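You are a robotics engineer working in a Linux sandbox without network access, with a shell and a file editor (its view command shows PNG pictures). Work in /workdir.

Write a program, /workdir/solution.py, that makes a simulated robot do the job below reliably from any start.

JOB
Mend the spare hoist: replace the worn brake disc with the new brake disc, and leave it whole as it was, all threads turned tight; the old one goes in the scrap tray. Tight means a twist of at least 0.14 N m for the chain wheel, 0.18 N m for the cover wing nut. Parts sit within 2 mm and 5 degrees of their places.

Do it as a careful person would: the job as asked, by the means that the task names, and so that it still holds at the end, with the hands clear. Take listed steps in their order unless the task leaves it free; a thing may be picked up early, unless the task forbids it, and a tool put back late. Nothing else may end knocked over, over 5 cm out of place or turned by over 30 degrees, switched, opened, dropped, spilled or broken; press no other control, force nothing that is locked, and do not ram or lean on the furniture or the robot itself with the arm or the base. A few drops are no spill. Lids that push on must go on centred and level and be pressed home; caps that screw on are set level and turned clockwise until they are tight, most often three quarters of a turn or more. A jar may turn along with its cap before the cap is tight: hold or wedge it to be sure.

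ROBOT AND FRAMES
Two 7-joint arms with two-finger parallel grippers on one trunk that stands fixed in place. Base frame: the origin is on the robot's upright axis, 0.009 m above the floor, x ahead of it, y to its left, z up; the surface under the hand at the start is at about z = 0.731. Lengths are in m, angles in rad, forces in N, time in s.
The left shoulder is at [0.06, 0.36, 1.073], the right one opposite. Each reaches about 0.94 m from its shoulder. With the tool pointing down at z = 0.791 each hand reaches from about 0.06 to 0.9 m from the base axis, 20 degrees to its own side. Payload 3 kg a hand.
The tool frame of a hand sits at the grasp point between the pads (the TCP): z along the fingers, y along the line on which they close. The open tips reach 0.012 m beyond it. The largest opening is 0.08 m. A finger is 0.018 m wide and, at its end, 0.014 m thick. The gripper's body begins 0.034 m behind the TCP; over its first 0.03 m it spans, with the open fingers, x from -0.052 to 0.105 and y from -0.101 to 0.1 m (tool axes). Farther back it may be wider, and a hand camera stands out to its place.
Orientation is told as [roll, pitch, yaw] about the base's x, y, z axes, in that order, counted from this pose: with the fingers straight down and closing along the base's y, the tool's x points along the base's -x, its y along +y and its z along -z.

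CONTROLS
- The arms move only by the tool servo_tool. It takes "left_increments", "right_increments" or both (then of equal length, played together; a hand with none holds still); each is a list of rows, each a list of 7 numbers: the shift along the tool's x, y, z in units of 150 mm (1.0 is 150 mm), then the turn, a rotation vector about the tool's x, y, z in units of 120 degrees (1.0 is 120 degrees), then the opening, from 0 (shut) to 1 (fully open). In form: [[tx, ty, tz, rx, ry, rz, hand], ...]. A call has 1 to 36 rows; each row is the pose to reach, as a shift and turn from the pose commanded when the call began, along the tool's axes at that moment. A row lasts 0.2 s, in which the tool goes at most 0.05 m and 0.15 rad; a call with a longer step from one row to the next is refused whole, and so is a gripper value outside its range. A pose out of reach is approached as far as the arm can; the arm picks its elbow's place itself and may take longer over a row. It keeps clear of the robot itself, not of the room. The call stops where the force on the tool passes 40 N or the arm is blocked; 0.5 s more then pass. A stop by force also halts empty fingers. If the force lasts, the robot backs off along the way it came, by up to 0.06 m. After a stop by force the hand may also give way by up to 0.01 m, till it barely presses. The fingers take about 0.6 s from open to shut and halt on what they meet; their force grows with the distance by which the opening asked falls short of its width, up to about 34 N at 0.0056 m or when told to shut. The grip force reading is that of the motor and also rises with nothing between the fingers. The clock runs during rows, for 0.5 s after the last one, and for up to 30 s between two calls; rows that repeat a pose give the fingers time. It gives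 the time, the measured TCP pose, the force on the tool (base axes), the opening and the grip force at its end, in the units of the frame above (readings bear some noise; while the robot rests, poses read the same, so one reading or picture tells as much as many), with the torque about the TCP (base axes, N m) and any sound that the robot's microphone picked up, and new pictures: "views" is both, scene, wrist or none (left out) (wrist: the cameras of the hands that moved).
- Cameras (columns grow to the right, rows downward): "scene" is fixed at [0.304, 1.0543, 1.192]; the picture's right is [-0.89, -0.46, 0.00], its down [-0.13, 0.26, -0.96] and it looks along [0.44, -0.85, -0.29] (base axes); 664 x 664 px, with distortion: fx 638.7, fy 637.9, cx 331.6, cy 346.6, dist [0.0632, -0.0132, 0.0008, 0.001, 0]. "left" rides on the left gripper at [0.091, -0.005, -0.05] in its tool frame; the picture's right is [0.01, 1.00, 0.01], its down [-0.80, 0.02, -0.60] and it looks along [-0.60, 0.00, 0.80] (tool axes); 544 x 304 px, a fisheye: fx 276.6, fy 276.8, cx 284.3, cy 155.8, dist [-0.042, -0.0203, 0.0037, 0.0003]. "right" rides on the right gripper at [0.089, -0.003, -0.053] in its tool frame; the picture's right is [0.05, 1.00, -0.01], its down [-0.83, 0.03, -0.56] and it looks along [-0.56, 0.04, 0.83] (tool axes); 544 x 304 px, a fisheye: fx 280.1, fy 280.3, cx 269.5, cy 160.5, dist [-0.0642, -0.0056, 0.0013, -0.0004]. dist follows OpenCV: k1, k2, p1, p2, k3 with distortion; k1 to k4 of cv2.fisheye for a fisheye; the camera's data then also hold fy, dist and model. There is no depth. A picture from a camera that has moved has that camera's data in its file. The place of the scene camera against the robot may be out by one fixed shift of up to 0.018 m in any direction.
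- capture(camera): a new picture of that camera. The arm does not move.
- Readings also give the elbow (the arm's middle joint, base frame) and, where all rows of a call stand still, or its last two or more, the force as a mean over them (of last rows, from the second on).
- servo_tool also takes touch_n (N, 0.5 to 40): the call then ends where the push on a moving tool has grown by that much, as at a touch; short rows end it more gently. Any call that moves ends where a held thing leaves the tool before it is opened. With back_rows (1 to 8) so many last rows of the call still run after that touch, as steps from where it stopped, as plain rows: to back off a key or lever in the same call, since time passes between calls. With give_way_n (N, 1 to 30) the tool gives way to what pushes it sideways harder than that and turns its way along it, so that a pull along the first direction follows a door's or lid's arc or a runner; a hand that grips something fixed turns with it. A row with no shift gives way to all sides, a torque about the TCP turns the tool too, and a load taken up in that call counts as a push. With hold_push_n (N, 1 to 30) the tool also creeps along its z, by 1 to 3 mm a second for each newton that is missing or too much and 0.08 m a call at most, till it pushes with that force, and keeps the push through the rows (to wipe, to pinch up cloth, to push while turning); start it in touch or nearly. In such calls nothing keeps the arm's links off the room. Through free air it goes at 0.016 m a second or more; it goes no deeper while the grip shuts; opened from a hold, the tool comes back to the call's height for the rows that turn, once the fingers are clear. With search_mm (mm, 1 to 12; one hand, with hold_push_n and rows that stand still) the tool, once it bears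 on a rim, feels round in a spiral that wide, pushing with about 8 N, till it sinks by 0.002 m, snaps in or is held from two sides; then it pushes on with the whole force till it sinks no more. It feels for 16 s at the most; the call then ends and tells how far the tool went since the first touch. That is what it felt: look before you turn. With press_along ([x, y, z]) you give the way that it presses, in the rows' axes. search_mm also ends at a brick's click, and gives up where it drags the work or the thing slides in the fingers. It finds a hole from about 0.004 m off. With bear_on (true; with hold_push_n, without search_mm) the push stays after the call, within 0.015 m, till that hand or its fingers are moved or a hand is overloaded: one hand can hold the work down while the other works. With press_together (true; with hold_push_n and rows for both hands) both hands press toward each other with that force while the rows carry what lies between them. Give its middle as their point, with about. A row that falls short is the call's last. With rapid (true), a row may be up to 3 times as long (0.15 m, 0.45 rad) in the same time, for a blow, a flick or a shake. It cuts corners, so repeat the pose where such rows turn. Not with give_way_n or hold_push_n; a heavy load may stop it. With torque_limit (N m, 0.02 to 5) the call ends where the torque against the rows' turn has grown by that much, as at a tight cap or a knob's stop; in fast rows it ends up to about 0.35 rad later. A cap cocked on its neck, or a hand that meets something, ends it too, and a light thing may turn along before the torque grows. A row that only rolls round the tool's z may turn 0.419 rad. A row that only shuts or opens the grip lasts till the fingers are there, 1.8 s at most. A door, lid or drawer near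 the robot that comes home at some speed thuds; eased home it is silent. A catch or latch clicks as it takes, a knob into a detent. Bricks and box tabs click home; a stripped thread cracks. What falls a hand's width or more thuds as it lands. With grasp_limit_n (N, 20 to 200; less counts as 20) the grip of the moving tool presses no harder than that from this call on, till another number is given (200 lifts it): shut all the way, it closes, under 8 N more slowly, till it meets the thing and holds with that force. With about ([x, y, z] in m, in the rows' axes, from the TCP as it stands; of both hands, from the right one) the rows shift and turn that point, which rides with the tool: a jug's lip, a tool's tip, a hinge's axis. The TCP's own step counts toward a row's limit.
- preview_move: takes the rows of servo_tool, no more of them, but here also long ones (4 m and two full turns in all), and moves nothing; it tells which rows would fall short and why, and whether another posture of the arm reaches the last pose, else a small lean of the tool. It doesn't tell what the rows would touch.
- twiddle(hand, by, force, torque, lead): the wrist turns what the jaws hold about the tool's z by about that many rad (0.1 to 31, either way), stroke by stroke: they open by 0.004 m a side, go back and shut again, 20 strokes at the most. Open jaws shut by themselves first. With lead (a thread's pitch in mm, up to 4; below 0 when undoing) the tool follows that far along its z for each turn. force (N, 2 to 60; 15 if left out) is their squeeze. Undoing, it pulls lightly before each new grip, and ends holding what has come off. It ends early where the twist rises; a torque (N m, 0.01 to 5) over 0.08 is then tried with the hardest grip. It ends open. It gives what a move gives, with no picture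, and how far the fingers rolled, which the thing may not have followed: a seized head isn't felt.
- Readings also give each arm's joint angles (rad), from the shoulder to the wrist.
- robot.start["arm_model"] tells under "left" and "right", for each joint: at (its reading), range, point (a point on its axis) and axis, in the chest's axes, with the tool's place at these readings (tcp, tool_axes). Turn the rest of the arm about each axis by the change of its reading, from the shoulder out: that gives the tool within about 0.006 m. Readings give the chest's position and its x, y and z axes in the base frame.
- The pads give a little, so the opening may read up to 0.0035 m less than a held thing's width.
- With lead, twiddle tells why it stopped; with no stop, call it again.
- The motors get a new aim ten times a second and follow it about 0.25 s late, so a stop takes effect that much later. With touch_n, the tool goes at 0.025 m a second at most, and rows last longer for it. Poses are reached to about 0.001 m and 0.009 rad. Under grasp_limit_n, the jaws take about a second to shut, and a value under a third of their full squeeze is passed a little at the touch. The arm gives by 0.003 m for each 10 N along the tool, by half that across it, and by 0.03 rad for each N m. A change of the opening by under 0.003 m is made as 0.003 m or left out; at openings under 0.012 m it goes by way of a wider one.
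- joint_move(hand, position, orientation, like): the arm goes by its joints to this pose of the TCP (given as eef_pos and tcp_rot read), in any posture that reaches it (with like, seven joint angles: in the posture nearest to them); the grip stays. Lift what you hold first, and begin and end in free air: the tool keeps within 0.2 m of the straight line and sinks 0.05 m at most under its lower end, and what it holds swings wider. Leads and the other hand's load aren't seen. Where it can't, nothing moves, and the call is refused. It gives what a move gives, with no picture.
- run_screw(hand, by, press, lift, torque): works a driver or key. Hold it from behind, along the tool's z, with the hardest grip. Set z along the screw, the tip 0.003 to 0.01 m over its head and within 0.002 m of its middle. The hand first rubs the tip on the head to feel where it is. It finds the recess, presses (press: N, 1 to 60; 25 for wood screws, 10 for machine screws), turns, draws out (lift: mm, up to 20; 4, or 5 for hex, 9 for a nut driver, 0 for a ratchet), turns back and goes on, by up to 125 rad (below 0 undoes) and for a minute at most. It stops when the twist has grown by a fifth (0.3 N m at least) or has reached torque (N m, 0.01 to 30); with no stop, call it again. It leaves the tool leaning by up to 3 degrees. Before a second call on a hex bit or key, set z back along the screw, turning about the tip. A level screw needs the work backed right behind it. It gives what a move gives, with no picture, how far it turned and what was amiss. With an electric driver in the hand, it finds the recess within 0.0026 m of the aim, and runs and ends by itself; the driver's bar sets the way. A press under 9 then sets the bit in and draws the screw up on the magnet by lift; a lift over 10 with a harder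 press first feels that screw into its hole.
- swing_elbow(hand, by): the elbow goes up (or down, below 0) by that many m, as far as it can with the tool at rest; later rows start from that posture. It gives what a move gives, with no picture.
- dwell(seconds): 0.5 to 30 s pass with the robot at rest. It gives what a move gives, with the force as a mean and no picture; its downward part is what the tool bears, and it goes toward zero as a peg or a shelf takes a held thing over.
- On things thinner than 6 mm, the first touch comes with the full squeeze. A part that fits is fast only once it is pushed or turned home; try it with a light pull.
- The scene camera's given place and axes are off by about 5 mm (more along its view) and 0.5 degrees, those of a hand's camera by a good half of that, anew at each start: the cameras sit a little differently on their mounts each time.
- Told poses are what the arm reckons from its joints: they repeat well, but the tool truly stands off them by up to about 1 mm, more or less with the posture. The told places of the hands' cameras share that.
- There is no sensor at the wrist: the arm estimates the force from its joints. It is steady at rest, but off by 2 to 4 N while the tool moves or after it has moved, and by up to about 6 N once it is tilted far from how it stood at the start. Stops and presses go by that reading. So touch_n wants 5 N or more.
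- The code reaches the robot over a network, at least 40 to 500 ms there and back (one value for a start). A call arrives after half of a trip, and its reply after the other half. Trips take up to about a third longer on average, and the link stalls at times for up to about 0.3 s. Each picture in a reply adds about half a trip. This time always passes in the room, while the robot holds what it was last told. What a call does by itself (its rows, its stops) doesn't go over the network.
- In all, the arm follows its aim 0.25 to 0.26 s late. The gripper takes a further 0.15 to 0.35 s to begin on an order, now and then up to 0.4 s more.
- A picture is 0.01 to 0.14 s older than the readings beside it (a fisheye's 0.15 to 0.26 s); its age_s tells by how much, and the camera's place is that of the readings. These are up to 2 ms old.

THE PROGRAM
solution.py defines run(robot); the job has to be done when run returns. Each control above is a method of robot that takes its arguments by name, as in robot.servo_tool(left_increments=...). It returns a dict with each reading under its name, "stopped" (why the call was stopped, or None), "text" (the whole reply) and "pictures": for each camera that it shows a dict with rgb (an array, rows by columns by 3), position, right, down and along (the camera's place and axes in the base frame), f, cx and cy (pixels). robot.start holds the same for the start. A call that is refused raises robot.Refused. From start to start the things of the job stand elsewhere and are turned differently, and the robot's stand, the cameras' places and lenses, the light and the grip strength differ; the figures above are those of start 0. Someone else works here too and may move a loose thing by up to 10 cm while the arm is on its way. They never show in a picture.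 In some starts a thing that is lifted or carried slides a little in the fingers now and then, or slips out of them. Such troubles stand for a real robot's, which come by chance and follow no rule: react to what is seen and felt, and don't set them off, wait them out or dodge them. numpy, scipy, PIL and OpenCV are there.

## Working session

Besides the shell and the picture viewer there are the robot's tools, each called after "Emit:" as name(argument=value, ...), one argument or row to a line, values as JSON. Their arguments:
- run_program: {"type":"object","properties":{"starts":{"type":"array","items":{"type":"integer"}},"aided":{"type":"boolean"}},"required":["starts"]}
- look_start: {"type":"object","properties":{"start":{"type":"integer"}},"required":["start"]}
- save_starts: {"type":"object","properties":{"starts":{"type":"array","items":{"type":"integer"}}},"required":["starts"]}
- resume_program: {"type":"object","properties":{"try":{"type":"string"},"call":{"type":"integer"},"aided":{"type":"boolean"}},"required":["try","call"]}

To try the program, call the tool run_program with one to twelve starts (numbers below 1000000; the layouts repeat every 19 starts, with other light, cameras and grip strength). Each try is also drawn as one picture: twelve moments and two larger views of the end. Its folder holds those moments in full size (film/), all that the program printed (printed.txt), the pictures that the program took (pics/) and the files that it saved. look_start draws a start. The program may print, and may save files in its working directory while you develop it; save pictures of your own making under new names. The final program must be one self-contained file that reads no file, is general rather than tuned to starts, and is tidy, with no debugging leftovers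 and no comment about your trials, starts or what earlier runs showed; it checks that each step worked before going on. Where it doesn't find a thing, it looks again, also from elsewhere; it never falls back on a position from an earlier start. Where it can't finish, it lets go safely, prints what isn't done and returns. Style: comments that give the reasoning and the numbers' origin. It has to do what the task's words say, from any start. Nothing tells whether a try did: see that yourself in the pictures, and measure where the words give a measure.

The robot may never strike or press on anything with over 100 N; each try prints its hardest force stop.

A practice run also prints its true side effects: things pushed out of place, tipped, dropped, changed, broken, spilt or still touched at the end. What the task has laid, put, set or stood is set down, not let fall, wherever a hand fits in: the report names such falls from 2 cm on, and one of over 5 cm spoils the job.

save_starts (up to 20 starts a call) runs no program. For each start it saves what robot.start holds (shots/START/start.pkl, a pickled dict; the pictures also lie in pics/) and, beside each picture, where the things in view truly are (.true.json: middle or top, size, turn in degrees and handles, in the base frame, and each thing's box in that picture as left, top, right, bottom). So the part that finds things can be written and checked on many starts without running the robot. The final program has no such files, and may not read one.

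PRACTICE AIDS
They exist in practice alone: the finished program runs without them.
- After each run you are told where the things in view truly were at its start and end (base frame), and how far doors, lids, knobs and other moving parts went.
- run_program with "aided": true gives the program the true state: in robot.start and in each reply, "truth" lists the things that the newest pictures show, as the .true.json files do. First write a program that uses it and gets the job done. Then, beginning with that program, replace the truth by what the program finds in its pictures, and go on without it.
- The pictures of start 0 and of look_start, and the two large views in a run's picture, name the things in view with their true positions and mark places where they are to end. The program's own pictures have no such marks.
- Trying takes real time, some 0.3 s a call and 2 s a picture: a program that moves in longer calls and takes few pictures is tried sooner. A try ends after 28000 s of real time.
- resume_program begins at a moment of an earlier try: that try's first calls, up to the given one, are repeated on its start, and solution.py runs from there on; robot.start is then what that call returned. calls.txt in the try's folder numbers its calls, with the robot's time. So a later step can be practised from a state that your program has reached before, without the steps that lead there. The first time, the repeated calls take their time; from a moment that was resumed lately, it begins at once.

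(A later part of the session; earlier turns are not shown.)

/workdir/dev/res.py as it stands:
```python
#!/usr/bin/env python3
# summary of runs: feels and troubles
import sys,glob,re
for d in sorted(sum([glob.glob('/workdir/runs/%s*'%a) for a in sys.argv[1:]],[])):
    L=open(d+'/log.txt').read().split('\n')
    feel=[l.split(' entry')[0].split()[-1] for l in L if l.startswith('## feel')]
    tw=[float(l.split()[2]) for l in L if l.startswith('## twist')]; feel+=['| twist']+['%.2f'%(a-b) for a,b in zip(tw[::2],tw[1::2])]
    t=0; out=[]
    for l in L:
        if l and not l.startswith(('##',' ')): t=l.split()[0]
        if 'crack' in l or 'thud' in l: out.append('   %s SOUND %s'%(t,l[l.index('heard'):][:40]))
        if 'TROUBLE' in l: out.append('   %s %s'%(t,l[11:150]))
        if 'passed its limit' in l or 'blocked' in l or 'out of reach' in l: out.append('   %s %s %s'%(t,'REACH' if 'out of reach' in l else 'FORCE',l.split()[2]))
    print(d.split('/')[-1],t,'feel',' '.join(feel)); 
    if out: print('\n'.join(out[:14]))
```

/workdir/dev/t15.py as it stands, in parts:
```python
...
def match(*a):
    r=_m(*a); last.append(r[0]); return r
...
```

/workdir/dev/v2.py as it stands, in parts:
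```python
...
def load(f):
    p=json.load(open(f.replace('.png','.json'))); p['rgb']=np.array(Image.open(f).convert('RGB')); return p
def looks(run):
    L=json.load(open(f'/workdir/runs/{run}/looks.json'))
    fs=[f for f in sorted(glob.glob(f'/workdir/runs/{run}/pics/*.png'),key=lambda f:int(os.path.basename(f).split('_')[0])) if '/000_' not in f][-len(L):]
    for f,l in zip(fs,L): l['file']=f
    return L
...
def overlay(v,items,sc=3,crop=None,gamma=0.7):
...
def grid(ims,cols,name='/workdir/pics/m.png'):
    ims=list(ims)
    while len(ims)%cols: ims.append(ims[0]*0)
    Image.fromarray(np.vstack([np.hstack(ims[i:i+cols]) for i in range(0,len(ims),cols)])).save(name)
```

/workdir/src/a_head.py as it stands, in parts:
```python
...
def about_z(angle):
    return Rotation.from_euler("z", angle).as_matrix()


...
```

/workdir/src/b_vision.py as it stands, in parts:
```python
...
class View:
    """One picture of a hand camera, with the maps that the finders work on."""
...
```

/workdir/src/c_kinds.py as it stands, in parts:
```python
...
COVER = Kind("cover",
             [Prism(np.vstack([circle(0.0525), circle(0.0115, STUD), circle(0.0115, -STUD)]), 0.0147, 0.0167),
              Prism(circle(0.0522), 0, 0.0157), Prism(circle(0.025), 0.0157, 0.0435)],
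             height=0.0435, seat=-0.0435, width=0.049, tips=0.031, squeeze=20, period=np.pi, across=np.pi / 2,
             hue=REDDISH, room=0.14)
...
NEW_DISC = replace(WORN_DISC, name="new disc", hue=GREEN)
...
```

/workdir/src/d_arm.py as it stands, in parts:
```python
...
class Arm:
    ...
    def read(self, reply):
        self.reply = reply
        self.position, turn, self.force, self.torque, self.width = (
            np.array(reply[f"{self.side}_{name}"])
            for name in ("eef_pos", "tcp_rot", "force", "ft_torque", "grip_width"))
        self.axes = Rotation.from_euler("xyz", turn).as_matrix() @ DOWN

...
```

Emit:
run_program(
  starts=[109,116,117,119,127,114,115,118,120,121,122,123],
)

```text
start 109: the program ran to its end; ended at 1751 s after 699 calls; force stops 0; side effects: none; picture: runs/034_start109/film.png
truly, at the start (base frame, m): bronze backing ring middle [0.728, 0.089, 0.839], turned -96.0 degrees; ratchet middle [0.728, 0.089, 0.847], turned -97.0 degrees; new brake disc middle [0.798, 0.233, 0.767], turned -127.0 degrees; hoist cover middle [0.728, 0.089, 0.891], turned -96.0 degrees; chain wheel middle [0.728, 0.089, 0.875], turned -96.0 degrees; cover wing nut middle [0.735, 0.154, 0.895], turned -132.0 degrees; cover wing nut middle [0.72, 0.023, 0.897], turned -37.0 degrees; hoist scrap top [0.757, -0.297, 0.751], turned -143.0 degrees; scrap tray middle [0.757, -0.297, 0.761], turned -143.0 degrees
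truly, at the end (base frame, m): bronze backing ring middle [0.728, 0.089, 0.839], turned -97.0 degrees; ratchet middle [0.728, 0.089, 0.847], turned -97.0 degrees; hoist cover middle [0.728, 0.089, 0.891], turned -97.0 degrees; chain wheel middle [0.728, 0.089, 0.875], turned 20.0 degrees; cover wing nut middle [0.735, 0.154, 0.894], turned -69.0 degrees; cover wing nut middle [0.72, 0.023, 0.894], turned -80.0 degrees; worn brake disc middle [0.758, -0.296, 0.754], turned -115.0 degrees; hoist scrap top [0.758, -0.297, 0.751], turned -143.0 degrees
The hoist is mended.

start 116: the program ran to its end; ended at 806 s after 331 calls; force stops 0; side effects: none; picture: runs/034_start116/film.png
truly, at the start (base frame, m): bronze backing ring middle [0.704, 0.059, 0.82], turned -89.0 degrees; ratchet middle [0.704, 0.059, 0.827], turned -89.0 degrees; new brake disc middle [0.734, 0.224, 0.752], turned -74.0 degrees; hoist cover middle [0.704, 0.059, 0.869], turned -89.0 degrees; chain wheel middle [0.704, 0.059, 0.854], turned -89.0 degrees; cover wing nut middle [0.703, 0.121, 0.873], turned -95.0 degrees; cover wing nut middle [0.705, -0.003, 0.873], turned -41.0 degrees; worn brake disc middle [0.704, 0.059, 0.834], turned -89.0 degrees; hoist scrap top [0.594, -0.226, 0.737], turned -107.0 degrees; scrap tray middle [0.594, -0.226, 0.748], turned -107.0 degrees; disc rest middle [0.731, 0.224, 0.741], turned -72.0 degrees; hoist leaflet middle [0.9, 0.217, 0.859], turned -81.0 degrees
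truly, at the end (base frame, m): bronze backing ring middle [0.704, 0.059, 0.82], turned -89.0 degrees; ratchet middle [0.704, 0.059, 0.827], turned -89.0 degrees; new brake disc middle [0.734, 0.224, 0.752], turned -74.0 degrees; hoist cover middle [0.514, 0.309, 0.754], turned -89.0 degrees; chain wheel middle [0.513, 0.06, 0.75], turned -178.0 degrees; shaft cap middle [0.514, 0.169, 0.74], turned -89.0 degrees; cover wing nut middle [0.514, -0.051, 0.742], turned 14.0 degrees; cover wing nut middle [0.423, -0.01, 0.742], turned -23.0 degrees; worn brake disc middle [0.595, -0.225, 0.74], turned -104.0 degrees; hoist scrap top [0.594, -0.226, 0.737], turned -107.0 degrees
Trouble with the new disc: the left hand met something on its way.
Trouble with the new disc: the left hand met something on its way.
Trouble with the new disc: the left hand met something on its way.
Trouble with the new disc: the left hand met something on its way.
Trouble with the new disc: the left hand met something on its way.
Trouble with the new disc: the left hand met something on its way.
Stopped: 6 tries with the new disc failed. Not done: lay on the new disc, screw on the chain wheel, press on the shaft cap, lay on the cover, screw on the wing nut, screw on the wing nut.

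start 117: the program ran to its end; ended at 1373 s after 606 calls; force stops 1, the hardest at 40 N; side effects: none; picture: runs/034_start117/film.png
truly, at the start (base frame, m): bronze backing ring middle [0.727, -0.095, 0.829], turned -94.0 degrees; ratchet middle [0.727, -0.095, 0.836], turned -94.0 degrees; new brake disc middle [0.703, 0.089, 0.761], turned 80.0 degrees; hoist cover middle [0.727, -0.095, 0.877], turned -94.0 degrees; chain wheel middle [0.727, -0.095, 0.863], turned -94.0 degrees; cover wing nut middle [0.731, -0.034, 0.883], turned 132.0 degrees; cover wing nut middle [0.722, -0.157, 0.881], turned -94.0 degrees; hoist scrap top [0.85, -0.327, 0.747], turned -98.0 degrees; disc rest middle [0.703, 0.089, 0.751], turned -100.0 degrees
truly, at the end (base frame, m): bronze backing ring middle [0.727, -0.095, 0.829], turned -94.0 degrees; ratchet middle [0.727, -0.095, 0.836], turned -94.0 degrees; new brake disc middle [0.727, -0.095, 0.843], turned 70.0 degrees; hoist cover middle [0.727, -0.096, 0.877], turned -94.0 degrees; chain wheel middle [0.727, -0.095, 0.863], turned 169.0 degrees; cover wing nut middle [0.731, -0.034, 0.881], turned -122.0 degrees; cover wing nut middle [0.722, -0.157, 0.881], turned -145.0 degrees; worn brake disc middle [0.852, -0.325, 0.749], turned -117.0 degrees; hoist scrap top [0.85, -0.327, 0.747], turned -98.0 degrees
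The hoist is mended.

start 119: the program ran to its end; ended at 1532 s after 683 calls; force stops 0; side effects: none; picture: runs/034_start119/film.png
truly, at the start (base frame, m): bronze backing ring middle [0.746, -0.075, 0.829], turned -96.0 degrees; ratchet middle [0.746, -0.075, 0.836], turned -96.0 degrees; new brake disc middle [0.848, 0.182, 0.76], turned 49.0 degrees; hoist cover middle [0.746, -0.075, 0.877], turned -96.0 degrees; chain wheel middle [0.746, -0.075, 0.862], turned -96.0 degrees; cover wing nut middle [0.753, -0.014, 0.88], turned -96.0 degrees; cover wing nut middle [0.74, -0.136, 0.88], turned -96.0 degrees; worn brake disc middle [0.746, -0.075, 0.843], turned -96.0 degrees; hoist scrap top [0.795, -0.311, 0.746], turned -94.0 degrees; scrap tray middle [0.795, -0.311, 0.756], turned -94.0 degrees; disc rest middle [0.849, 0.18, 0.75], turned -106.0 degrees
truly, at the end (base frame, m): bronze backing ring middle [0.747, -0.075, 0.829], turned -96.0 degrees; ratchet middle [0.747, -0.075, 0.836], turned -96.0 degrees; new brake disc middle [0.746, -0.075, 0.843], turned 26.0 degrees; hoist cover middle [0.747, -0.075, 0.877], turned -96.0 degrees; chain wheel middle [0.746, -0.075, 0.862], turned 115.0 degrees; cover wing nut middle [0.753, -0.014, 0.88], turned 115.0 degrees; cover wing nut middle [0.74, -0.136, 0.88], turned -81.0 degrees; worn brake disc middle [0.797, -0.309, 0.749], turned -116.0 degrees; hoist scrap top [0.795, -0.311, 0.746], turned -94.0 degrees
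The hoist is mended.

start 127: the program ran to its end; ended at 1321 s after 596 calls; force stops 0; side effects: none; picture: runs/034_start127/film.png
truly, at the start (base frame, m): bronze backing ring middle [0.672, 0.095, 0.827], turned -88.0 degrees; ratchet middle [0.672, 0.095, 0.834], turned -88.0 degrees; new brake disc middle [0.582, 0.256, 0.757], turned 76.0 degrees; hoist cover middle [0.672, 0.095, 0.876], turned -88.0 degrees; chain wheel middle [0.672, 0.095, 0.862], turned -88.0 degrees; cover wing nut middle [0.67, 0.158, 0.882], turned 28.0 degrees; cover wing nut middle [0.674, 0.032, 0.88], turned -88.0 degrees; worn brake disc middle [0.672, 0.095, 0.841], turned -88.0 degrees; hoist scrap top [0.68, -0.164, 0.742], turned -64.0 degrees; disc rest middle [0.586, 0.253, 0.746], turned -130.0 degrees; hoist leaflet middle [0.85, 0.451, 0.869], turned -68.0 degrees; scrap tray middle [0.68, -0.164, 0.752], turned -64.0 degrees
truly, at the end (base frame, m): bronze backing ring middle [0.673, 0.094, 0.827], turned -89.0 degrees; ratchet middle [0.673, 0.094, 0.834], turned -89.0 degrees; new brake disc middle [0.672, 0.095, 0.841], turned 63.0 degrees; hoist cover middle [0.673, 0.094, 0.876], turned -88.0 degrees; chain wheel middle [0.672, 0.095, 0.862], turned 153.0 degrees; cover wing nut middle [0.67, 0.158, 0.88], turned -117.0 degrees; cover wing nut middle [0.674, 0.032, 0.88], turned -122.0 degrees; worn brake disc middle [0.68, -0.163, 0.745], turned -102.0 degrees; hoist scrap top [0.68, -0.164, 0.742], turned -64.0 degrees
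The hoist is mended.

start 114: the program ran to its end; ended at 1520 s after 700 calls; force stops 0; side effects: none; picture: runs/034_start114/film.png
truly, at the start (base frame, m): bronze backing ring middle [0.732, 0.133, 0.819], turned -85.0 degrees; ratchet middle [0.732, 0.133, 0.826], turned -85.0 degrees; new brake disc middle [0.721, 0.385, 0.75], turned 64.0 degrees; hoist cover middle [0.732, 0.133, 0.868], turned -85.0 degrees; chain wheel middle [0.732, 0.133, 0.853], turned -85.0 degrees; cover wing nut middle [0.726, 0.195, 0.873], turned 176.0 degrees; cover wing nut middle [0.738, 0.071, 0.872], turned -91.0 degrees; hoist scrap top [0.646, -0.1, 0.735], turned -69.0 degrees; scrap tray middle [0.646, -0.1, 0.745], turned -69.0 degrees
truly, at the end (base frame, m): bronze backing ring middle [0.732, 0.133, 0.819], turned -85.0 degrees; ratchet middle [0.732, 0.133, 0.826], turned -85.0 degrees; new brake disc middle [0.731, 0.133, 0.833], turned 37.0 degrees; hoist cover middle [0.732, 0.133, 0.868], turned -85.0 degrees; chain wheel middle [0.732, 0.133, 0.853], turned 159.0 degrees; cover wing nut middle [0.726, 0.195, 0.871], turned 41.0 degrees; cover wing nut middle [0.738, 0.071, 0.871], turned 38.0 degrees; worn brake disc middle [0.648, -0.099, 0.738], turned -97.0 degrees; hoist scrap top [0.646, -0.1, 0.735], turned -69.0 degrees
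Looking again, as the hoist's cover is not to be made out.
The hoist is mended.

start 115: the program ran to its end; ended at 1638 s after 672 calls; force stops 0; side effects: none; picture: runs/034_start115/film.png
truly, at the start (base frame, m): bronze backing ring middle [0.733, 0.042, 0.828], turned -93.0 degrees; ratchet middle [0.733, 0.042, 0.835], turned -93.0 degrees; new brake disc middle [0.585, 0.236, 0.762], turned -125.0 degrees; hoist cover middle [0.733, 0.042, 0.876], turned -93.0 degrees; chain wheel middle [0.733, 0.042, 0.861], turned -93.0 degrees; cover wing nut middle [0.736, 0.103, 0.881], turned 163.0 degrees; cover wing nut middle [0.729, -0.02, 0.879], turned -93.0 degrees; worn brake disc middle [0.733, 0.042, 0.842], turned -93.0 degrees; hoist scrap top [0.671, -0.317, 0.745], turned -48.0 degrees; disc rest middle [0.585, 0.236, 0.75], turned -123.0 degrees; scrap tray middle [0.671, -0.317, 0.755], turned -48.0 degrees
truly, at the end (base frame, m): bronze backing ring middle [0.733, 0.042, 0.828], turned -93.0 degrees; ratchet middle [0.733, 0.042, 0.835], turned -93.0 degrees; new brake disc middle [0.733, 0.041, 0.842], turned -148.0 degrees; hoist cover middle [0.733, 0.041, 0.876], turned -93.0 degrees; chain wheel middle [0.733, 0.042, 0.861], turned 163.0 degrees; cover wing nut middle [0.736, 0.103, 0.879], turned 73.0 degrees; cover wing nut middle [0.729, -0.02, 0.879], turned -155.0 degrees; worn brake disc middle [0.673, -0.314, 0.748], turned -99.0 degrees; hoist scrap top [0.671, -0.317, 0.745], turned -48.0 degrees
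Trouble with the chain wheel: it slipped out of the left hand.
The hoist is mended.

start 118: the program ran to its end; ended at 1447 s after 645 calls; force stops 0; side effects: none; picture: runs/034_start118/film.png
truly, at the start (base frame, m): bronze backing ring middle [0.761, 0.042, 0.827], turned -83.0 degrees; ratchet middle [0.761, 0.042, 0.834], turned -83.0 degrees; new brake disc middle [0.618, 0.25, 0.76], turned 134.0 degrees; hoist cover middle [0.761, 0.042, 0.875], turned -83.0 degrees; chain wheel middle [0.761, 0.042, 0.861], turned -83.0 degrees; cover wing nut middle [0.754, 0.104, 0.879], turned -83.0 degrees; cover wing nut middle [0.768, -0.02, 0.88], turned 26.0 degrees; worn brake disc middle [0.761, 0.042, 0.841], turned -83.0 degrees; hoist scrap top [0.698, -0.167, 0.743], turned -127.0 degrees; scrap tray middle [0.698, -0.167, 0.753], turned -127.0 degrees; disc rest middle [0.619, 0.255, 0.748], turned -60.0 degrees
truly, at the end (base frame, m): bronze backing ring middle [0.761, 0.042, 0.827], turned -83.0 degrees; ratchet middle [0.761, 0.042, 0.834], turned -83.0 degrees; new brake disc middle [0.761, 0.042, 0.841], turned 122.0 degrees; hoist cover middle [0.761, 0.042, 0.875], turned -84.0 degrees; chain wheel middle [0.761, 0.042, 0.861], turned 15.0 degrees; cover wing nut middle [0.754, 0.104, 0.879], turned -25.0 degrees; cover wing nut middle [0.768, -0.02, 0.879], turned 108.0 degrees; worn brake disc middle [0.699, -0.167, 0.746], turned -103.0 degrees; hoist scrap top [0.698, -0.167, 0.743], turned -127.0 degrees
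The hoist is mended.

start 120: the program ran to its end; ended at 1409 s after 631 calls; force stops 0; side effects: none; picture: runs/034_start120/film.png
truly, at the start (base frame, m): bronze backing ring middle [0.707, -0.065, 0.825], turned -95.0 degrees; ratchet middle [0.707, -0.065, 0.833], turned -95.0 degrees; new brake disc middle [0.604, 0.172, 0.753], turned 56.0 degrees; hoist cover middle [0.707, -0.065, 0.877], turned -95.0 degrees; chain wheel middle [0.707, -0.065, 0.861], turned -95.0 degrees; cover wing nut middle [0.712, 0.001, 0.882], turned -75.0 degrees; cover wing nut middle [0.701, -0.131, 0.88], turned -95.0 degrees; worn brake disc middle [0.707, -0.065, 0.84], turned -95.0 degrees; hoist scrap top [0.68, -0.358, 0.736], turned -73.0 degrees; disc rest middle [0.604, 0.172, 0.741], turned -127.0 degrees; hoist leaflet middle [0.957, 0.175, 0.867], turned -91.0 degrees
truly, at the end (base frame, m): bronze backing ring middle [0.707, -0.065, 0.825], turned -95.0 degrees; ratchet middle [0.707, -0.065, 0.833], turned -95.0 degrees; new brake disc middle [0.707, -0.065, 0.84], turned 39.0 degrees; hoist cover middle [0.707, -0.065, 0.877], turned -95.0 degrees; chain wheel middle [0.707, -0.065, 0.861], turned 132.0 degrees; shaft cap middle [0.707, -0.065, 0.886], turned -95.0 degrees; cover wing nut middle [0.712, 0.001, 0.88], turned -67.0 degrees; cover wing nut middle [0.701, -0.131, 0.88], turned -75.0 degrees; worn brake disc middle [0.681, -0.357, 0.739], turned -118.0 degrees; hoist scrap top [0.68, -0.358, 0.736], turned -73.0 degrees
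Trouble with the wing nut: the fingers did not close on it squarely.
The hoist is mended.

start 121: the program ran to its end; ended at 1722 s after 655 calls; force stops 0; side effects: none; picture: runs/034_start121/film.png
truly, at the start (base frame, m): bronze backing ring middle [0.655, 0.084, 0.829], turned -92.0 degrees; ratchet middle [0.655, 0.084, 0.836], turned -92.0 degrees; new brake disc middle [0.529, 0.291, 0.761], turned 62.0 degrees; hoist cover middle [0.655, 0.084, 0.877], turned -92.0 degrees; chain wheel middle [0.655, 0.084, 0.863], turned -92.0 degrees; cover wing nut middle [0.657, 0.146, 0.881], turned 58.0 degrees; cover wing nut middle [0.653, 0.022, 0.881], turned 139.0 degrees; worn brake disc middle [0.655, 0.084, 0.843], turned -92.0 degrees; hoist scrap top [0.674, -0.287, 0.745], turned -101.0 degrees; disc rest middle [0.532, 0.287, 0.75], turned -103.0 degrees
truly, at the end (base frame, m): bronze backing ring middle [0.655, 0.084, 0.829], turned -92.0 degrees; ratchet middle [0.655, 0.084, 0.836], turned -92.0 degrees; new brake disc middle [0.656, 0.084, 0.843], turned 44.0 degrees; hoist cover middle [0.656, 0.084, 0.877], turned -92.0 degrees; chain wheel middle [0.655, 0.084, 0.863], turned 99.0 degrees; cover wing nut middle [0.657, 0.146, 0.881], turned -34.0 degrees; cover wing nut middle [0.653, 0.022, 0.881], turned -47.0 degrees; worn brake disc middle [0.676, -0.287, 0.748], turned -113.0 degrees; hoist scrap top [0.674, -0.287, 0.745], turned -101.0 degrees; disc rest middle [0.532, 0.287, 0.75], turned -103.0 degrees
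The hoist is mended.

start 122: the program ran to its end; ended at 1541 s after 644 calls; force stops 0; side effects: none; picture: runs/034_start122/film.png
truly, at the start (base frame, m): bronze backing ring middle [0.704, 0.124, 0.821], turned -88.0 degrees; ratchet middle [0.704, 0.124, 0.828], turned -88.0 degrees; new brake disc middle [0.543, 0.3, 0.753], turned 75.0 degrees; hoist cover middle [0.704, 0.124, 0.869], turned -88.0 degrees; chain wheel middle [0.704, 0.124, 0.855], turned -88.0 degrees; cover wing nut middle [0.702, 0.186, 0.873], turned -88.0 degrees; cover wing nut middle [0.706, 0.062, 0.873], turned -88.0 degrees; worn brake disc middle [0.704, 0.124, 0.835], turned -88.0 degrees; hoist scrap top [0.588, -0.172, 0.737], turned -87.0 degrees; disc rest middle [0.542, 0.298, 0.742], turned -84.0 degrees; scrap tray middle [0.588, -0.172, 0.746], turned -87.0 degrees
truly, at the end (base frame, m): bronze backing ring middle [0.704, 0.124, 0.821], turned -88.0 degrees; ratchet middle [0.704, 0.124, 0.828], turned -88.0 degrees; new brake disc middle [0.704, 0.124, 0.835], turned 56.0 degrees; hoist cover middle [0.704, 0.124, 0.869], turned -89.0 degrees; chain wheel middle [0.704, 0.124, 0.855], turned 138.0 degrees; cover wing nut middle [0.702, 0.186, 0.873], turned -89.0 degrees; cover wing nut middle [0.706, 0.062, 0.873], turned -95.0 degrees; worn brake disc middle [0.587, -0.17, 0.74], turned -100.0 degrees; hoist scrap top [0.588, -0.172, 0.737], turned -87.0 degrees; disc rest middle [0.542, 0.298, 0.742], turned -84.0 degrees
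The hoist is mended.

start 123: the program ran to its end; ended at 1423 s after 598 calls; force stops 0; side effects: none; picture: runs/034_start123/film.png
truly, at the start (base frame, m): bronze backing ring middle [0.692, 0.134, 0.819], turned -89.0 degrees; ratchet middle [0.692, 0.134, 0.826], turned -89.0 degrees; new brake disc middle [0.567, 0.267, 0.751], turned 71.0 degrees; hoist cover middle [0.692, 0.134, 0.867], turned -89.0 degrees; chain wheel middle [0.692, 0.134, 0.852], turned -89.0 degrees; cover wing nut middle [0.69, 0.196, 0.87], turned -89.0 degrees; cover wing nut middle [0.693, 0.072, 0.871], turned 9.0 degrees; worn brake disc middle [0.692, 0.134, 0.833], turned -89.0 degrees; hoist scrap top [0.626, -0.168, 0.735], turned -67.0 degrees; scrap tray middle [0.626, -0.168, 0.745], turned -67.0 degrees; disc rest middle [0.568, 0.263, 0.74], turned -123.0 degrees; hoist leaflet middle [0.914, 0.362, 0.874], turned -84.0 degrees
truly, at the end (base frame, m): bronze backing ring middle [0.692, 0.134, 0.819], turned -89.0 degrees; ratchet middle [0.692, 0.134, 0.826], turned -89.0 degrees; new brake disc middle [0.692, 0.133, 0.833], turned 53.0 degrees; hoist cover middle [0.692, 0.134, 0.867], turned -88.0 degrees; chain wheel middle [0.692, 0.134, 0.852], turned 30.0 degrees; cover wing nut middle [0.69, 0.196, 0.87], turned -118.0 degrees; cover wing nut middle [0.693, 0.072, 0.87], turned -125.0 degrees; worn brake disc middle [0.628, -0.169, 0.738], turned -85.0 degrees; hoist scrap top [0.626, -0.168, 0.735], turned -67.0 degrees
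The hoist is mended.
```

```bash
cd /workdir; dev/res.py 034; grep -B7 -A1 -m2 TROUBLE runs/034_start116/log.txt | cut -c1-190
```

```text
034_start109 1751 feel 0.4 0.3 -0.1 -0.1 1.2 -0.1 0.3 -0.1 -0.2 | twist 0.20 0.35 0.24 0.24 0.17 0.03 0.46 0.53 0.80 0.45 0.67
034_start114 1520 feel -1.0 -0.1 -0.0 -0.0 1.3 -0.0 0.0 -0.2 -0.2 | twist 0.74 0.33 0.60 0.56
   114 survey/list_parts/measure_hoist the hoist's cover is not to be made out
034_start115 1638 feel -1.1 0.7 -0.2 -0.1 1.1 -0.2 0.1 -0.4 -0.9 | twist 0.15 0.08 0.49 0.47 0.39 0.83 0.43 0.71
   857 screw_on/take_up/take_stop it slipped out of the left hand
034_start116 806 feel -0.6 | twist
   690 locate/look_closely/travel/creep the left hand met something on its way
   711 locate/look_closely/travel/creep the left hand met something on its way
   730 locate/look_closely/travel/creep the left hand met something on its way
   753 locate/look_closely/travel/creep the left hand met something on its way
   772 locate/look_closely/travel/creep the left hand met something on its way
   794 locate/look_closely/travel/creep the left hand met something on its way
   797  6 tries with the new disc failed
034_start117 1373 feel 0.1 -0.5 -0.2 1.0 2.4 1.3 1.1 1.0 0.8 | twist 0.50 0.37 0.55 0.33 0.48 0.81
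   236 FORCE put_aside/set_down/touch
034_start118 1447 feel -0.2 1.2 0.0 -0.1 1.1 0.1 0.0 -0.2 -0.5 | twist -0.01 0.21 0.49 0.48 0.74 0.36 0.65
034_start119 1532 feel -0.2 -1.0 -0.4 -0.2 1.1 0.0 -0.1 -0.1 -0.3 | twist 0.04 0.53 0.49 0.57 0.29 0.48 0.74
034_start120 1409 feel 0.5 1.4 0.0 0.3 1.7 0.4 0.1 -0.2 -1.0 | twist 0.58 0.16 0.50 0.66 0.23 0.70
   1176 screw_on/take_up/shut the fingers did not close on it squarely
034_start121 1721 feel 0.3 1.0 -0.3 -0.3 1.1 -0.2 -0.2 -0.2 -0.3 | twist 0.51 0.39 0.57 0.42 0.60
034_start122 1541 feel -0.6 -0.2 0.2 0.1 1.2 0.1 0.1 -0.2 -0.2 | twist 0.03 0.27 0.47 0.27 0.64 0.36 0.58
034_start123 1423 feel -0.3 0.7 -0.0 0.0 1.2 0.1 0.0 0.1 0.1 | twist 0.59 0.44 0.59 0.43 0.60
034_start127 1321 feel -0.7 -1.1 -0.5 -0.5 1.2 -0.2 -0.5 -0.2 -0.1 | twist 0.18 0.37 0.48 0.72 0.40 0.83
676 R take_up/limber_up/travel/retire p=[0.3802, -0.4796, 1.1001] r=[0.0, 0.002, 0.0] F=[0.0, -0.8, -1.1] Tz=-0.03 w=0.0581/0 j=[-0.1, -0.0, 1.2, -0.3]   
678 L lay_on/take_up/limber_up/travel p=[0.6155, 0.3602, 1.1001] r=[0.0, 0.002, 0.002] F=[0.7, 0.1, -3.4] Tz=0.02 w=0.0798/0 j=[0.4, -0.0, 1.2, 0.0]   
680 L take_up/limber_up/travel/creep p=[0.6154, 0.3604, 1.0998] r=[0.0, 0.002, 0.002] F=[0.9, 0.2, -3.2] Tz=0.04 w=0.0798/0 j=[0.4, -0.0, 1.2, 0.0]   
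682 L lay_on/take_up/limber_up/unwind p=[0.6154, 0.3604, 1.0997] r=[0.0, 0.002, 0.002] F=[0.8, 0.3, -3.2] Tz=0.04 w=0.0798/0 j=[0.4, -0.0, 1.2, 0.0]   
688 L take_up/locate/look_closely/travel p=[0.9328, 0.1916, 0.9514] r=[-0.007, 0.576, 2.969] F=[-2.1, 0.7, -1.4] Tz=0.26 w=0.0798/0 j=[0.7, -0.9, 0.7, -2.8]   
689 L take_up/locate/look_closely/travel p=[0.9322, 0.1914, 0.9499] r=[-0.005, 0.583, 2.971] F=[-2.2, 0.2, -0.9] Tz=0.21 w=0.0798/0 j=[0.7, -0.9, 0.7, -2.8]   
690 L locate/look_closely/travel/creep p=[0.9329, 0.1914, 0.9483] r=[-0.014, 0.579, 2.97] F=[-0.9, 0.9, -1.1] Tz=-0.02 w=0.0798/0 j=[0.7, -0.9, 0.7, -2.8] TOUCH  
## TROUBLE locate/look_closely/travel/creep the left hand met something on its way
692 L free_hand/let_go/open_to p=[0.9328, 0.192, 0.947] r=[0.003, 0.578, 2.979] F=[0.4, 0.1, -3.4] Tz=0.07 w=0.0585/0 j=[0.7, -0.9, 0.7, -2.8]   
693 L free_hand p=[0.9327, 0.1918, 0.9483] r=[0.004, 0.579, 2.979] F=[0.4, -0.1, -4.1] Tz=-0.02 w=0.0585/0 j=[0.7, -0.9, 0.7, -2.8]   
699 L lay_on/take_up/limber_up/travel p=[0.6151, 0.3617, 1.0987] r=[-0.005, 0.002, -0.002] F=[-0.5, 2.6, -0.8] Tz=-0.11 w=0.0585/0 j=[0.3, 0.0, 1.1, -0.0]   
700 L lay_on/take_up/limber_up/travel p=[0.6151, 0.3588, 1.0996] r=[0.0, -0.005, -0.002] F=[-0.4, 2.1, -0.8] Tz=-0.01 w=0.0585/0 j=[0.3, 0.0, 1.1, 0.0]   
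702 L take_up/limber_up/travel/creep p=[0.6145, 0.3604, 1.0995] r=[0.0, -0.005, -0.002] F=[-0.6, 2.0, -1.5] Tz=0.02 w=0.0585/0 j=[0.3, 0.0, 1.1, -0.0]   
703 L lay_on/take_up/limber_up/unwind p=[0.6145, 0.3603, 1.0994] r=[0.0, -0.005, -0.002] F=[-0.7, 2.0, -1.3] Tz=0.05 w=0.0585/0 j=[0.3, 0.0, 1.1, -0.0]   
709 L take_up/locate/look_closely/travel p=[0.933, 0.1929, 0.9483] r=[0.002, 0.569, 2.977] F=[0.4, 0.1, -1.1] Tz=0.05 w=0.0798/0 j=[0.6, -0.8, 0.7, -2.8]   
711 L locate/look_closely/travel/creep p=[0.9332, 0.193, 0.945] r=[-0.014, 0.578, 2.976] F=[-1.1, -0.5, 0.6] Tz=0.22 w=0.0798/0 j=[0.6, -0.8, 0.7, -2.8] TOUCH  
## TROUBLE locate/look_closely/travel/creep the left hand met something on its way
712 L free_hand/let_go/open_to p=[0.9323, 0.1928, 0.9444] r=[-0.005, 0.571, 2.972] F=[-0.4, 0.2, -0.1] Tz=0.16 w=0.0585/0 j=[0.6, -0.8, 0.7, -2.8]   
```

View /workdir/runs/034_start116/film.png

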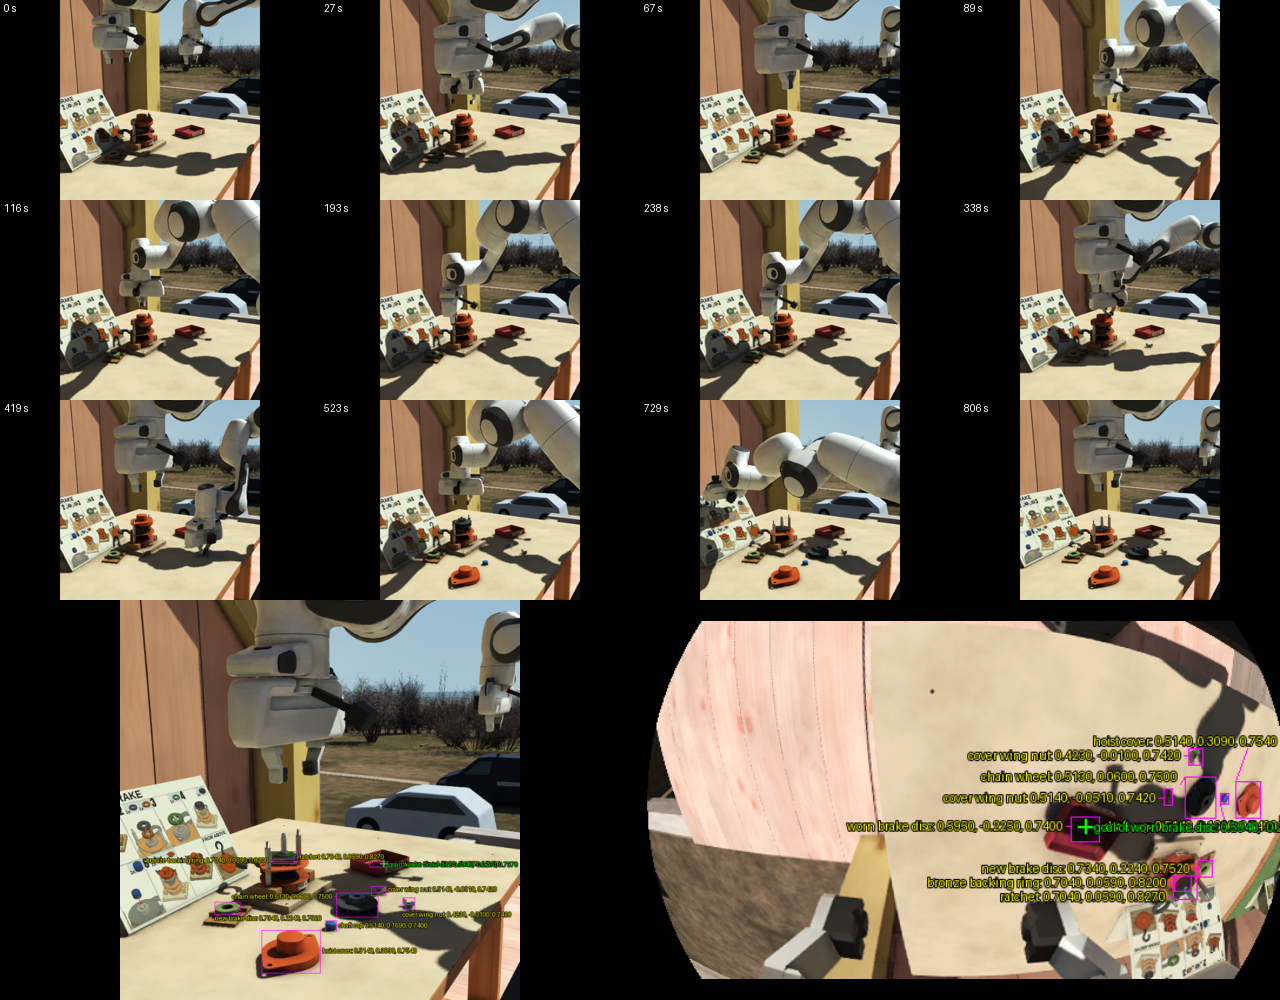

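```bash
cd /workdir && for d in runs/034* runs/033*; do echo $d $(grep -m3 -E 'match (cover 2|new disc)' $d/log.txt | sed 's/## match//; s/new disc 1//'); done; python3 - <<'E'
exec(open('/workdir/dev/v2.py').read())
L=looks('034_start116'); ims=[]
for k in (0,1):
    v=View(load(L[k]['file']),np.zeros(6)); ims.append(overlay(v,[(NEW_DISC.shape,np.array([0.932,0.192,0.74]),np.eye(3),1.0)],2))
grid(ims,1)
E
grep -n 'match cover 7' runs/034_start114/log.txt | awk '{print NR,$0}' | awk 'NR>125 && NR<140 || NR>250 && NR<266' | cut -c1-100; grep -m3 'match cover 2' runs/034_start114/log.txt; grep 'fit cover' runs/034_start114/log.txt | sed -n '3p;6p;9p;12p;33,42p'
```

```text
runs/034_start109 cover 2 0.4169 [0.725, 0.087, 0.8685] 1.43 0.1335 [1.118, -0.501, 0.777] 0.0 0.5245 [0.8, 0.231, 0.757] 0.0
runs/034_start114 cover 2 0.3318 [0.734, 0.132, 0.8385] 1.69 0.4345 [0.74, 0.417, 0.727] 0.0 0.607 [0.731, 0.393, 0.727] 0.0
runs/034_start115 cover 2 0.3297 [0.737, 0.042, 0.8485] 1.56 0.3947 [0.59, 0.264, 0.737] 0.0 0.5042 [0.59, 0.24, 0.737] 0.0
runs/034_start116 cover 2 0.3151 [0.704, 0.054, 0.8385] 1.56 0.3002 [1.148, 0.378, 0.727] 0.0 0.3766 [1.118, 0.156, 0.747] 0.0
runs/034_start117 cover 2 0.2807 [0.725, -0.096, 0.8485] 1.56 0.4907 [0.707, 0.084, 0.737] 0.0 0.4325 [0.716, 0.105, 0.737] 0.0
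runs/034_start118 cover 2 0.3603 [0.764, 0.042, 0.8485] 1.69 0.3864 [0.626, 0.27, 0.737] 0.0 0.5549 [0.62, 0.252, 0.737] 0.0
runs/034_start119 cover 2 0.2424 [0.743, -0.078, 0.8585] 1.56 0.1026 [0.848, 0.177, 0.747] 0.0 0.3351 [0.854, 0.189, 0.747] 0.0
runs/034_start120 cover 2 0.3794 [0.707, -0.066, 0.8485] 1.56 0.5047 [0.602, 0.171, 0.757] 0.0 0.4783 [0.602, 0.171, 0.757] 0.0
runs/034_start121 cover 2 0.2514 [0.659, 0.081, 0.8485] 1.56 0.3048 [0.527, 0.312, 0.737] 0.0 0.4631 [0.53, 0.294, 0.737] 0.0
runs/034_start122 cover 2 0.3483 [0.704, 0.123, 0.8485] 1.56 0.2252 [0.548, 0.312, 0.737] 0.0 0.4915 [0.548, 0.3, 0.737] 0.0
runs/034_start123 cover 2 0.2936 [0.689, 0.135, 0.8485] 1.69 0.3664 [0.566, 0.282, 0.737] 0.0 0.5846 [0.563, 0.27, 0.737] 0.0
runs/034_start127 cover 2 0.3635 [0.671, 0.09, 0.8485] 1.56 0.3892 [0.587, 0.267, 0.737] 0.0 0.5334 [0.578, 0.255, 0.737] 0.0
runs/033_start10 cover 2 0.455 [0.653, 0.036, 0.8685] 1.69 0.4436 [0.584, 0.261, 0.757] 0.0 0.5379 [0.581, 0.252, 0.757] 0.0
runs/033_start14 cover 2 0.4443 [0.725, 0.09, 0.8685] 1.43 0.466 [0.8, 0.234, 0.757] 0.0 0.0 [0.179, -0.501, 0.757] 0.0
runs/033_start15 cover 2 0.3193 [0.689, -0.057, 0.8585] 1.56 0.5637 [0.569, 0.198, 0.747] 0.0 0.4884 [0.572, 0.213, 0.747] 0.0
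runs/033_start17 cover 2 0.3862 [0.728, 0.0, 0.8485] 1.43 0.4002 [0.731, 0.243, 0.737] 0.0 0.5727 [0.737, 0.234, 0.737] 0.0
runs/033_start2 cover 2 0.3166 [0.704, 0.057, 0.8385] 1.56 0.1853 [0.746, 0.246, 0.727] 0.0 0.4621 [0.743, 0.222, 0.727] 0.0
runs/033_start5 cover 2 0.3157 [0.749, -0.072, 0.8485] 1.43 cover 2 0.2283 [0.746, -0.072, 0.8485] 1.43 cover 2 0.3109 [0.749, -0.075, 0.8485] 1.43
126 204:## match cover 7 0.5163 [0.7318, 0.1331, 0.8465] -1.4774
127 205:## match cover 7 0.1656 [0.724, 0.124, 0.8491] -1.4516
128 206:## match cover 7 0.1515 [0.726, 0.124, 0.8491] -1.4516
129 207:## match cover 7 0.1606 [0.732, 0.124, 0.8491] -1.4516
130 208:## match cover 7 0.1543 [0.736, 0.124, 0.8491] -1.4516
131 209:## match cover 7 0.1191 [0.74, 0.126, 0.8491] -1.4516
132 210:## match cover 7 0.1522 [0.724, 0.128, 0.8491] -1.4516
133 211:## match cover 7 0.1867 [0.728, 0.128, 0.8491] -1.4516
134 212:## match cover 7 0.1835 [0.732, 0.13, 0.8491] -1.4516
135 213:## match cover 7 0.1643 [0.736, 0.128, 0.8491] -1.4516
136 214:## match cover 7 0.1191 [0.732, 0.13, 0.8491] -1.4516
137 215:## match cover 7 0.1347 [0.724, 0.132, 0.8491] -1.4516
138 216:## match cover 7 0.2582 [0.728, 0.132, 0.8491] -1.4516
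139 217:## match cover 7 0.2366 [0.732, 0.132, 0.8491] -1.4516
251 329:## match cover 7 0.0982 [0.746, 0.144, 0.8421] -1.4516
252 333:## match cover 7 0.0659 [0.7336, 0.1333, 0.8447] -1.4304
253 337:## match cover 7 0.186 [0.7291, 0.1339, 0.8471] -1.4495
254 341:## match cover 7 0.1564 [0.7287, 0.1343, 0.849] -1.4479
255 345:## match cover 7 0.1516 [0.7339, 0.1303, 0.8467] -1.4611
256 349:## match cover 7 0.1797 [0.7297, 0.1325, 0.8488] -1.5411
257 353:## match cover 7 0.1638 [0.7287, 0.1339, 0.8501] -1.445
258 357:## match cover 7 0.1507 [0.7312, 0.1306, 0.8488] -1.4438
259 361:## match cover 7 0.1483 [0.7339, 0.1303, 0.8467] -1.461
260 365:## match cover 7 0.1539 [0.734, 0.1303, 0.8465] -1.4599
261 369:## match cover 7 0.1892 [0.7333, 0.1309, 0.8415] -1.4705
262 448:## match cover 7 0.1141 [0.743, 0.141, 0.849] -1.4516
263 449:## match cover 7 0.1348 [0.725, 0.127, 0.849] -1.4516
264 450:## match cover 7 0.1361 [0.729, 0.127, 0.849] -1.4516
265 451:## match cover 7 0.1726 [0.733, 0.125, 0.849] -1.4516
## match cover 2 0.3318 [0.734, 0.132, 0.8385] 1.69
## match cover 2 0.2846 [0.737, 0.129, 0.8385] 1.69
## fit cover [0.7318, 0.1331, 0.8465, -1.4774, 0.9777, 0.0017, 0.0005, -0.0053, -0.0049, -0.0047, -0.0037]
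## fit cover [0.7336, 0.1333, 0.8447, -1.4304, 1.0193, 0.0058, 0.0023, -0.0046, -0.0195, 0.0119, -0.001]
## fit cover [0.7291, 0.1339, 0.8471, -1.4495, 0.9541, -0.0026, 0.0039, -0.0117, 0.0033, 0.0123, -0.0108]
## fit cover [0.7287, 0.1343, 0.849, -1.4479, 0.9006, -0.0032, 0.0086, -0.0124, 0.0094, 0.0112, -0.021]
## fit cover [0.7333, 0.1309, 0.8415, -1.4705, 1.0997, -0.0077, 0.0005, -0.0147, 0.0143, 0.0124, -0.0077]
## fit cover [0.7313, 0.1333, 0.8462, -1.4935, 0.9624, 0.0033, 0.0035, 0.0006, 0.0103, -0.01, 0.0076]
## fit cover [0.732, 0.1333, 0.8463, -1.4785, 0.9789, 0.0016, 0.0003, -0.0052, -0.0053, -0.0041, -0.0041]
## fit cover [0.7321, 0.1333, 0.8459, -1.4768, 0.9797, 0.0013, -0.0001, -0.0051, -0.0065, -0.0027, -0.0042]
## fit cover [0.7304, 0.1349, 0.8468, -1.4653, 0.9667, 0.005, 0.0054, -0.0044, -0.002, 0.0119, -0.003]
## fit cover [0.7306, 0.136, 0.8468, -1.4593, 0.9969, 0.0026, 0.0038, -0.0092, 0.002, 0.0164, 0.005]
## fit cover [0.731, 0.1386, 0.846, -1.4512, 1.0759, 0.0007, 0.0015, -0.0172, 0.0133, 0.018, 0.0069]
## fit cover [0.7314, 0.1328, 0.8455, -1.4761, 0.9769, -0.0014, -0.0032, 0.0016, 0.0035, 0.003, -0.0042]
## fit cover [0.7313, 0.1328, 0.846, -1.4748, 0.976, -0.0015, -0.0029, 0.0014, 0.0043, 0.0037, -0.0054]
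## fit cover [0.7313, 0.1328, 0.846, -1.4746, 0.976, -0.0015, -0.0028, 0.0013, 0.0045, 0.0037, -0.0056]
```

View /workdir/pics/m.png

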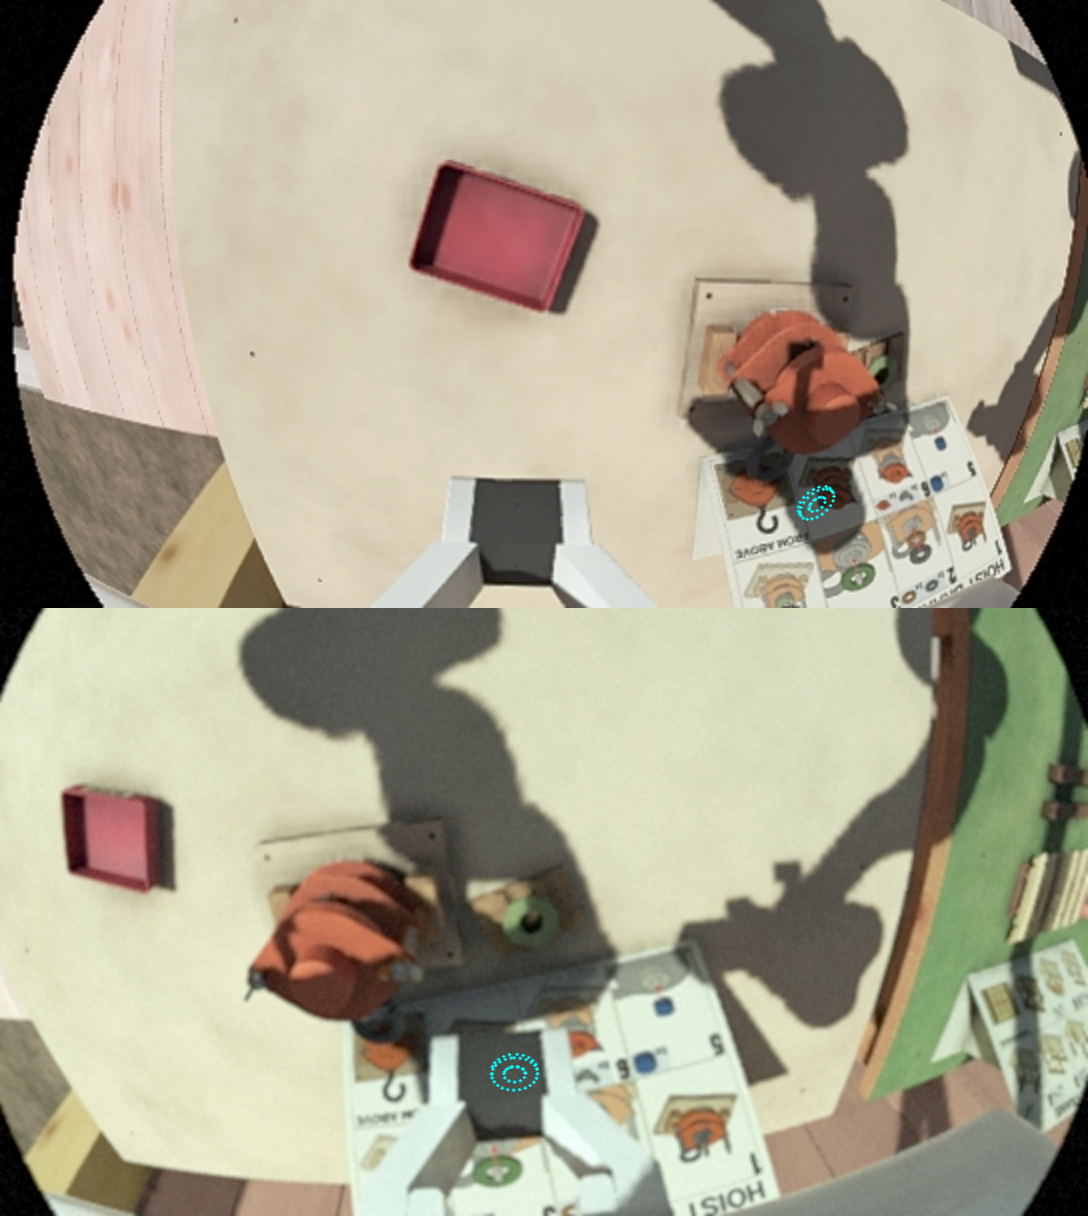

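```bash
cd /workdir && cat > dev/t19.py <<'E'
exec(open('/workdir/dev/v2.py').read())
L=looks('034_start114')
m=np.array([-0.0015, -0.0028, 0.0013, 0.0045, 0.0037, -0.0056])
views=[View(load(l['file']),m) for l in L[2:16] if l['side']=='right']
st=np.r_[0.7313, 0.1328, 0.846, -1.4746, 0.976]
print([round(match([v],COVER,st[4],st[:3],[st[3]])[0],2) for v in views])
grid([overlay(v,[(COVER.shape,st[:3],about_z(st[3]),st[4])],1) for v in views],2)
E
python3 dev/t19.py; grep 'match cover 7' runs/034_start114/log.txt | sed -n '127,251p' | awk '{print NR-1,$5,$6,$7}' | sort -k2 -r | head -12
```

```text
[np.float64(0.54), np.float64(0.59), np.float64(0.54), np.float64(0.49), np.float64(0.43), np.float64(0.53), np.float64(0.56)]
61 0.402 [0.732, 0.134,
36 0.383 [0.732, 0.132,
11 0.2582 [0.728, 0.132,
86 0.2475 [0.736, 0.132,
31 0.2453 [0.73, 0.13,
41 0.242 [0.73, 0.136,
12 0.2366 [0.732, 0.132,
56 0.2341 [0.732, 0.13,
85 0.2328 [0.732, 0.134,
81 0.2285 [0.732, 0.132,
32 0.223 [0.734, 0.13,
37 0.2151 [0.734, 0.132,
```

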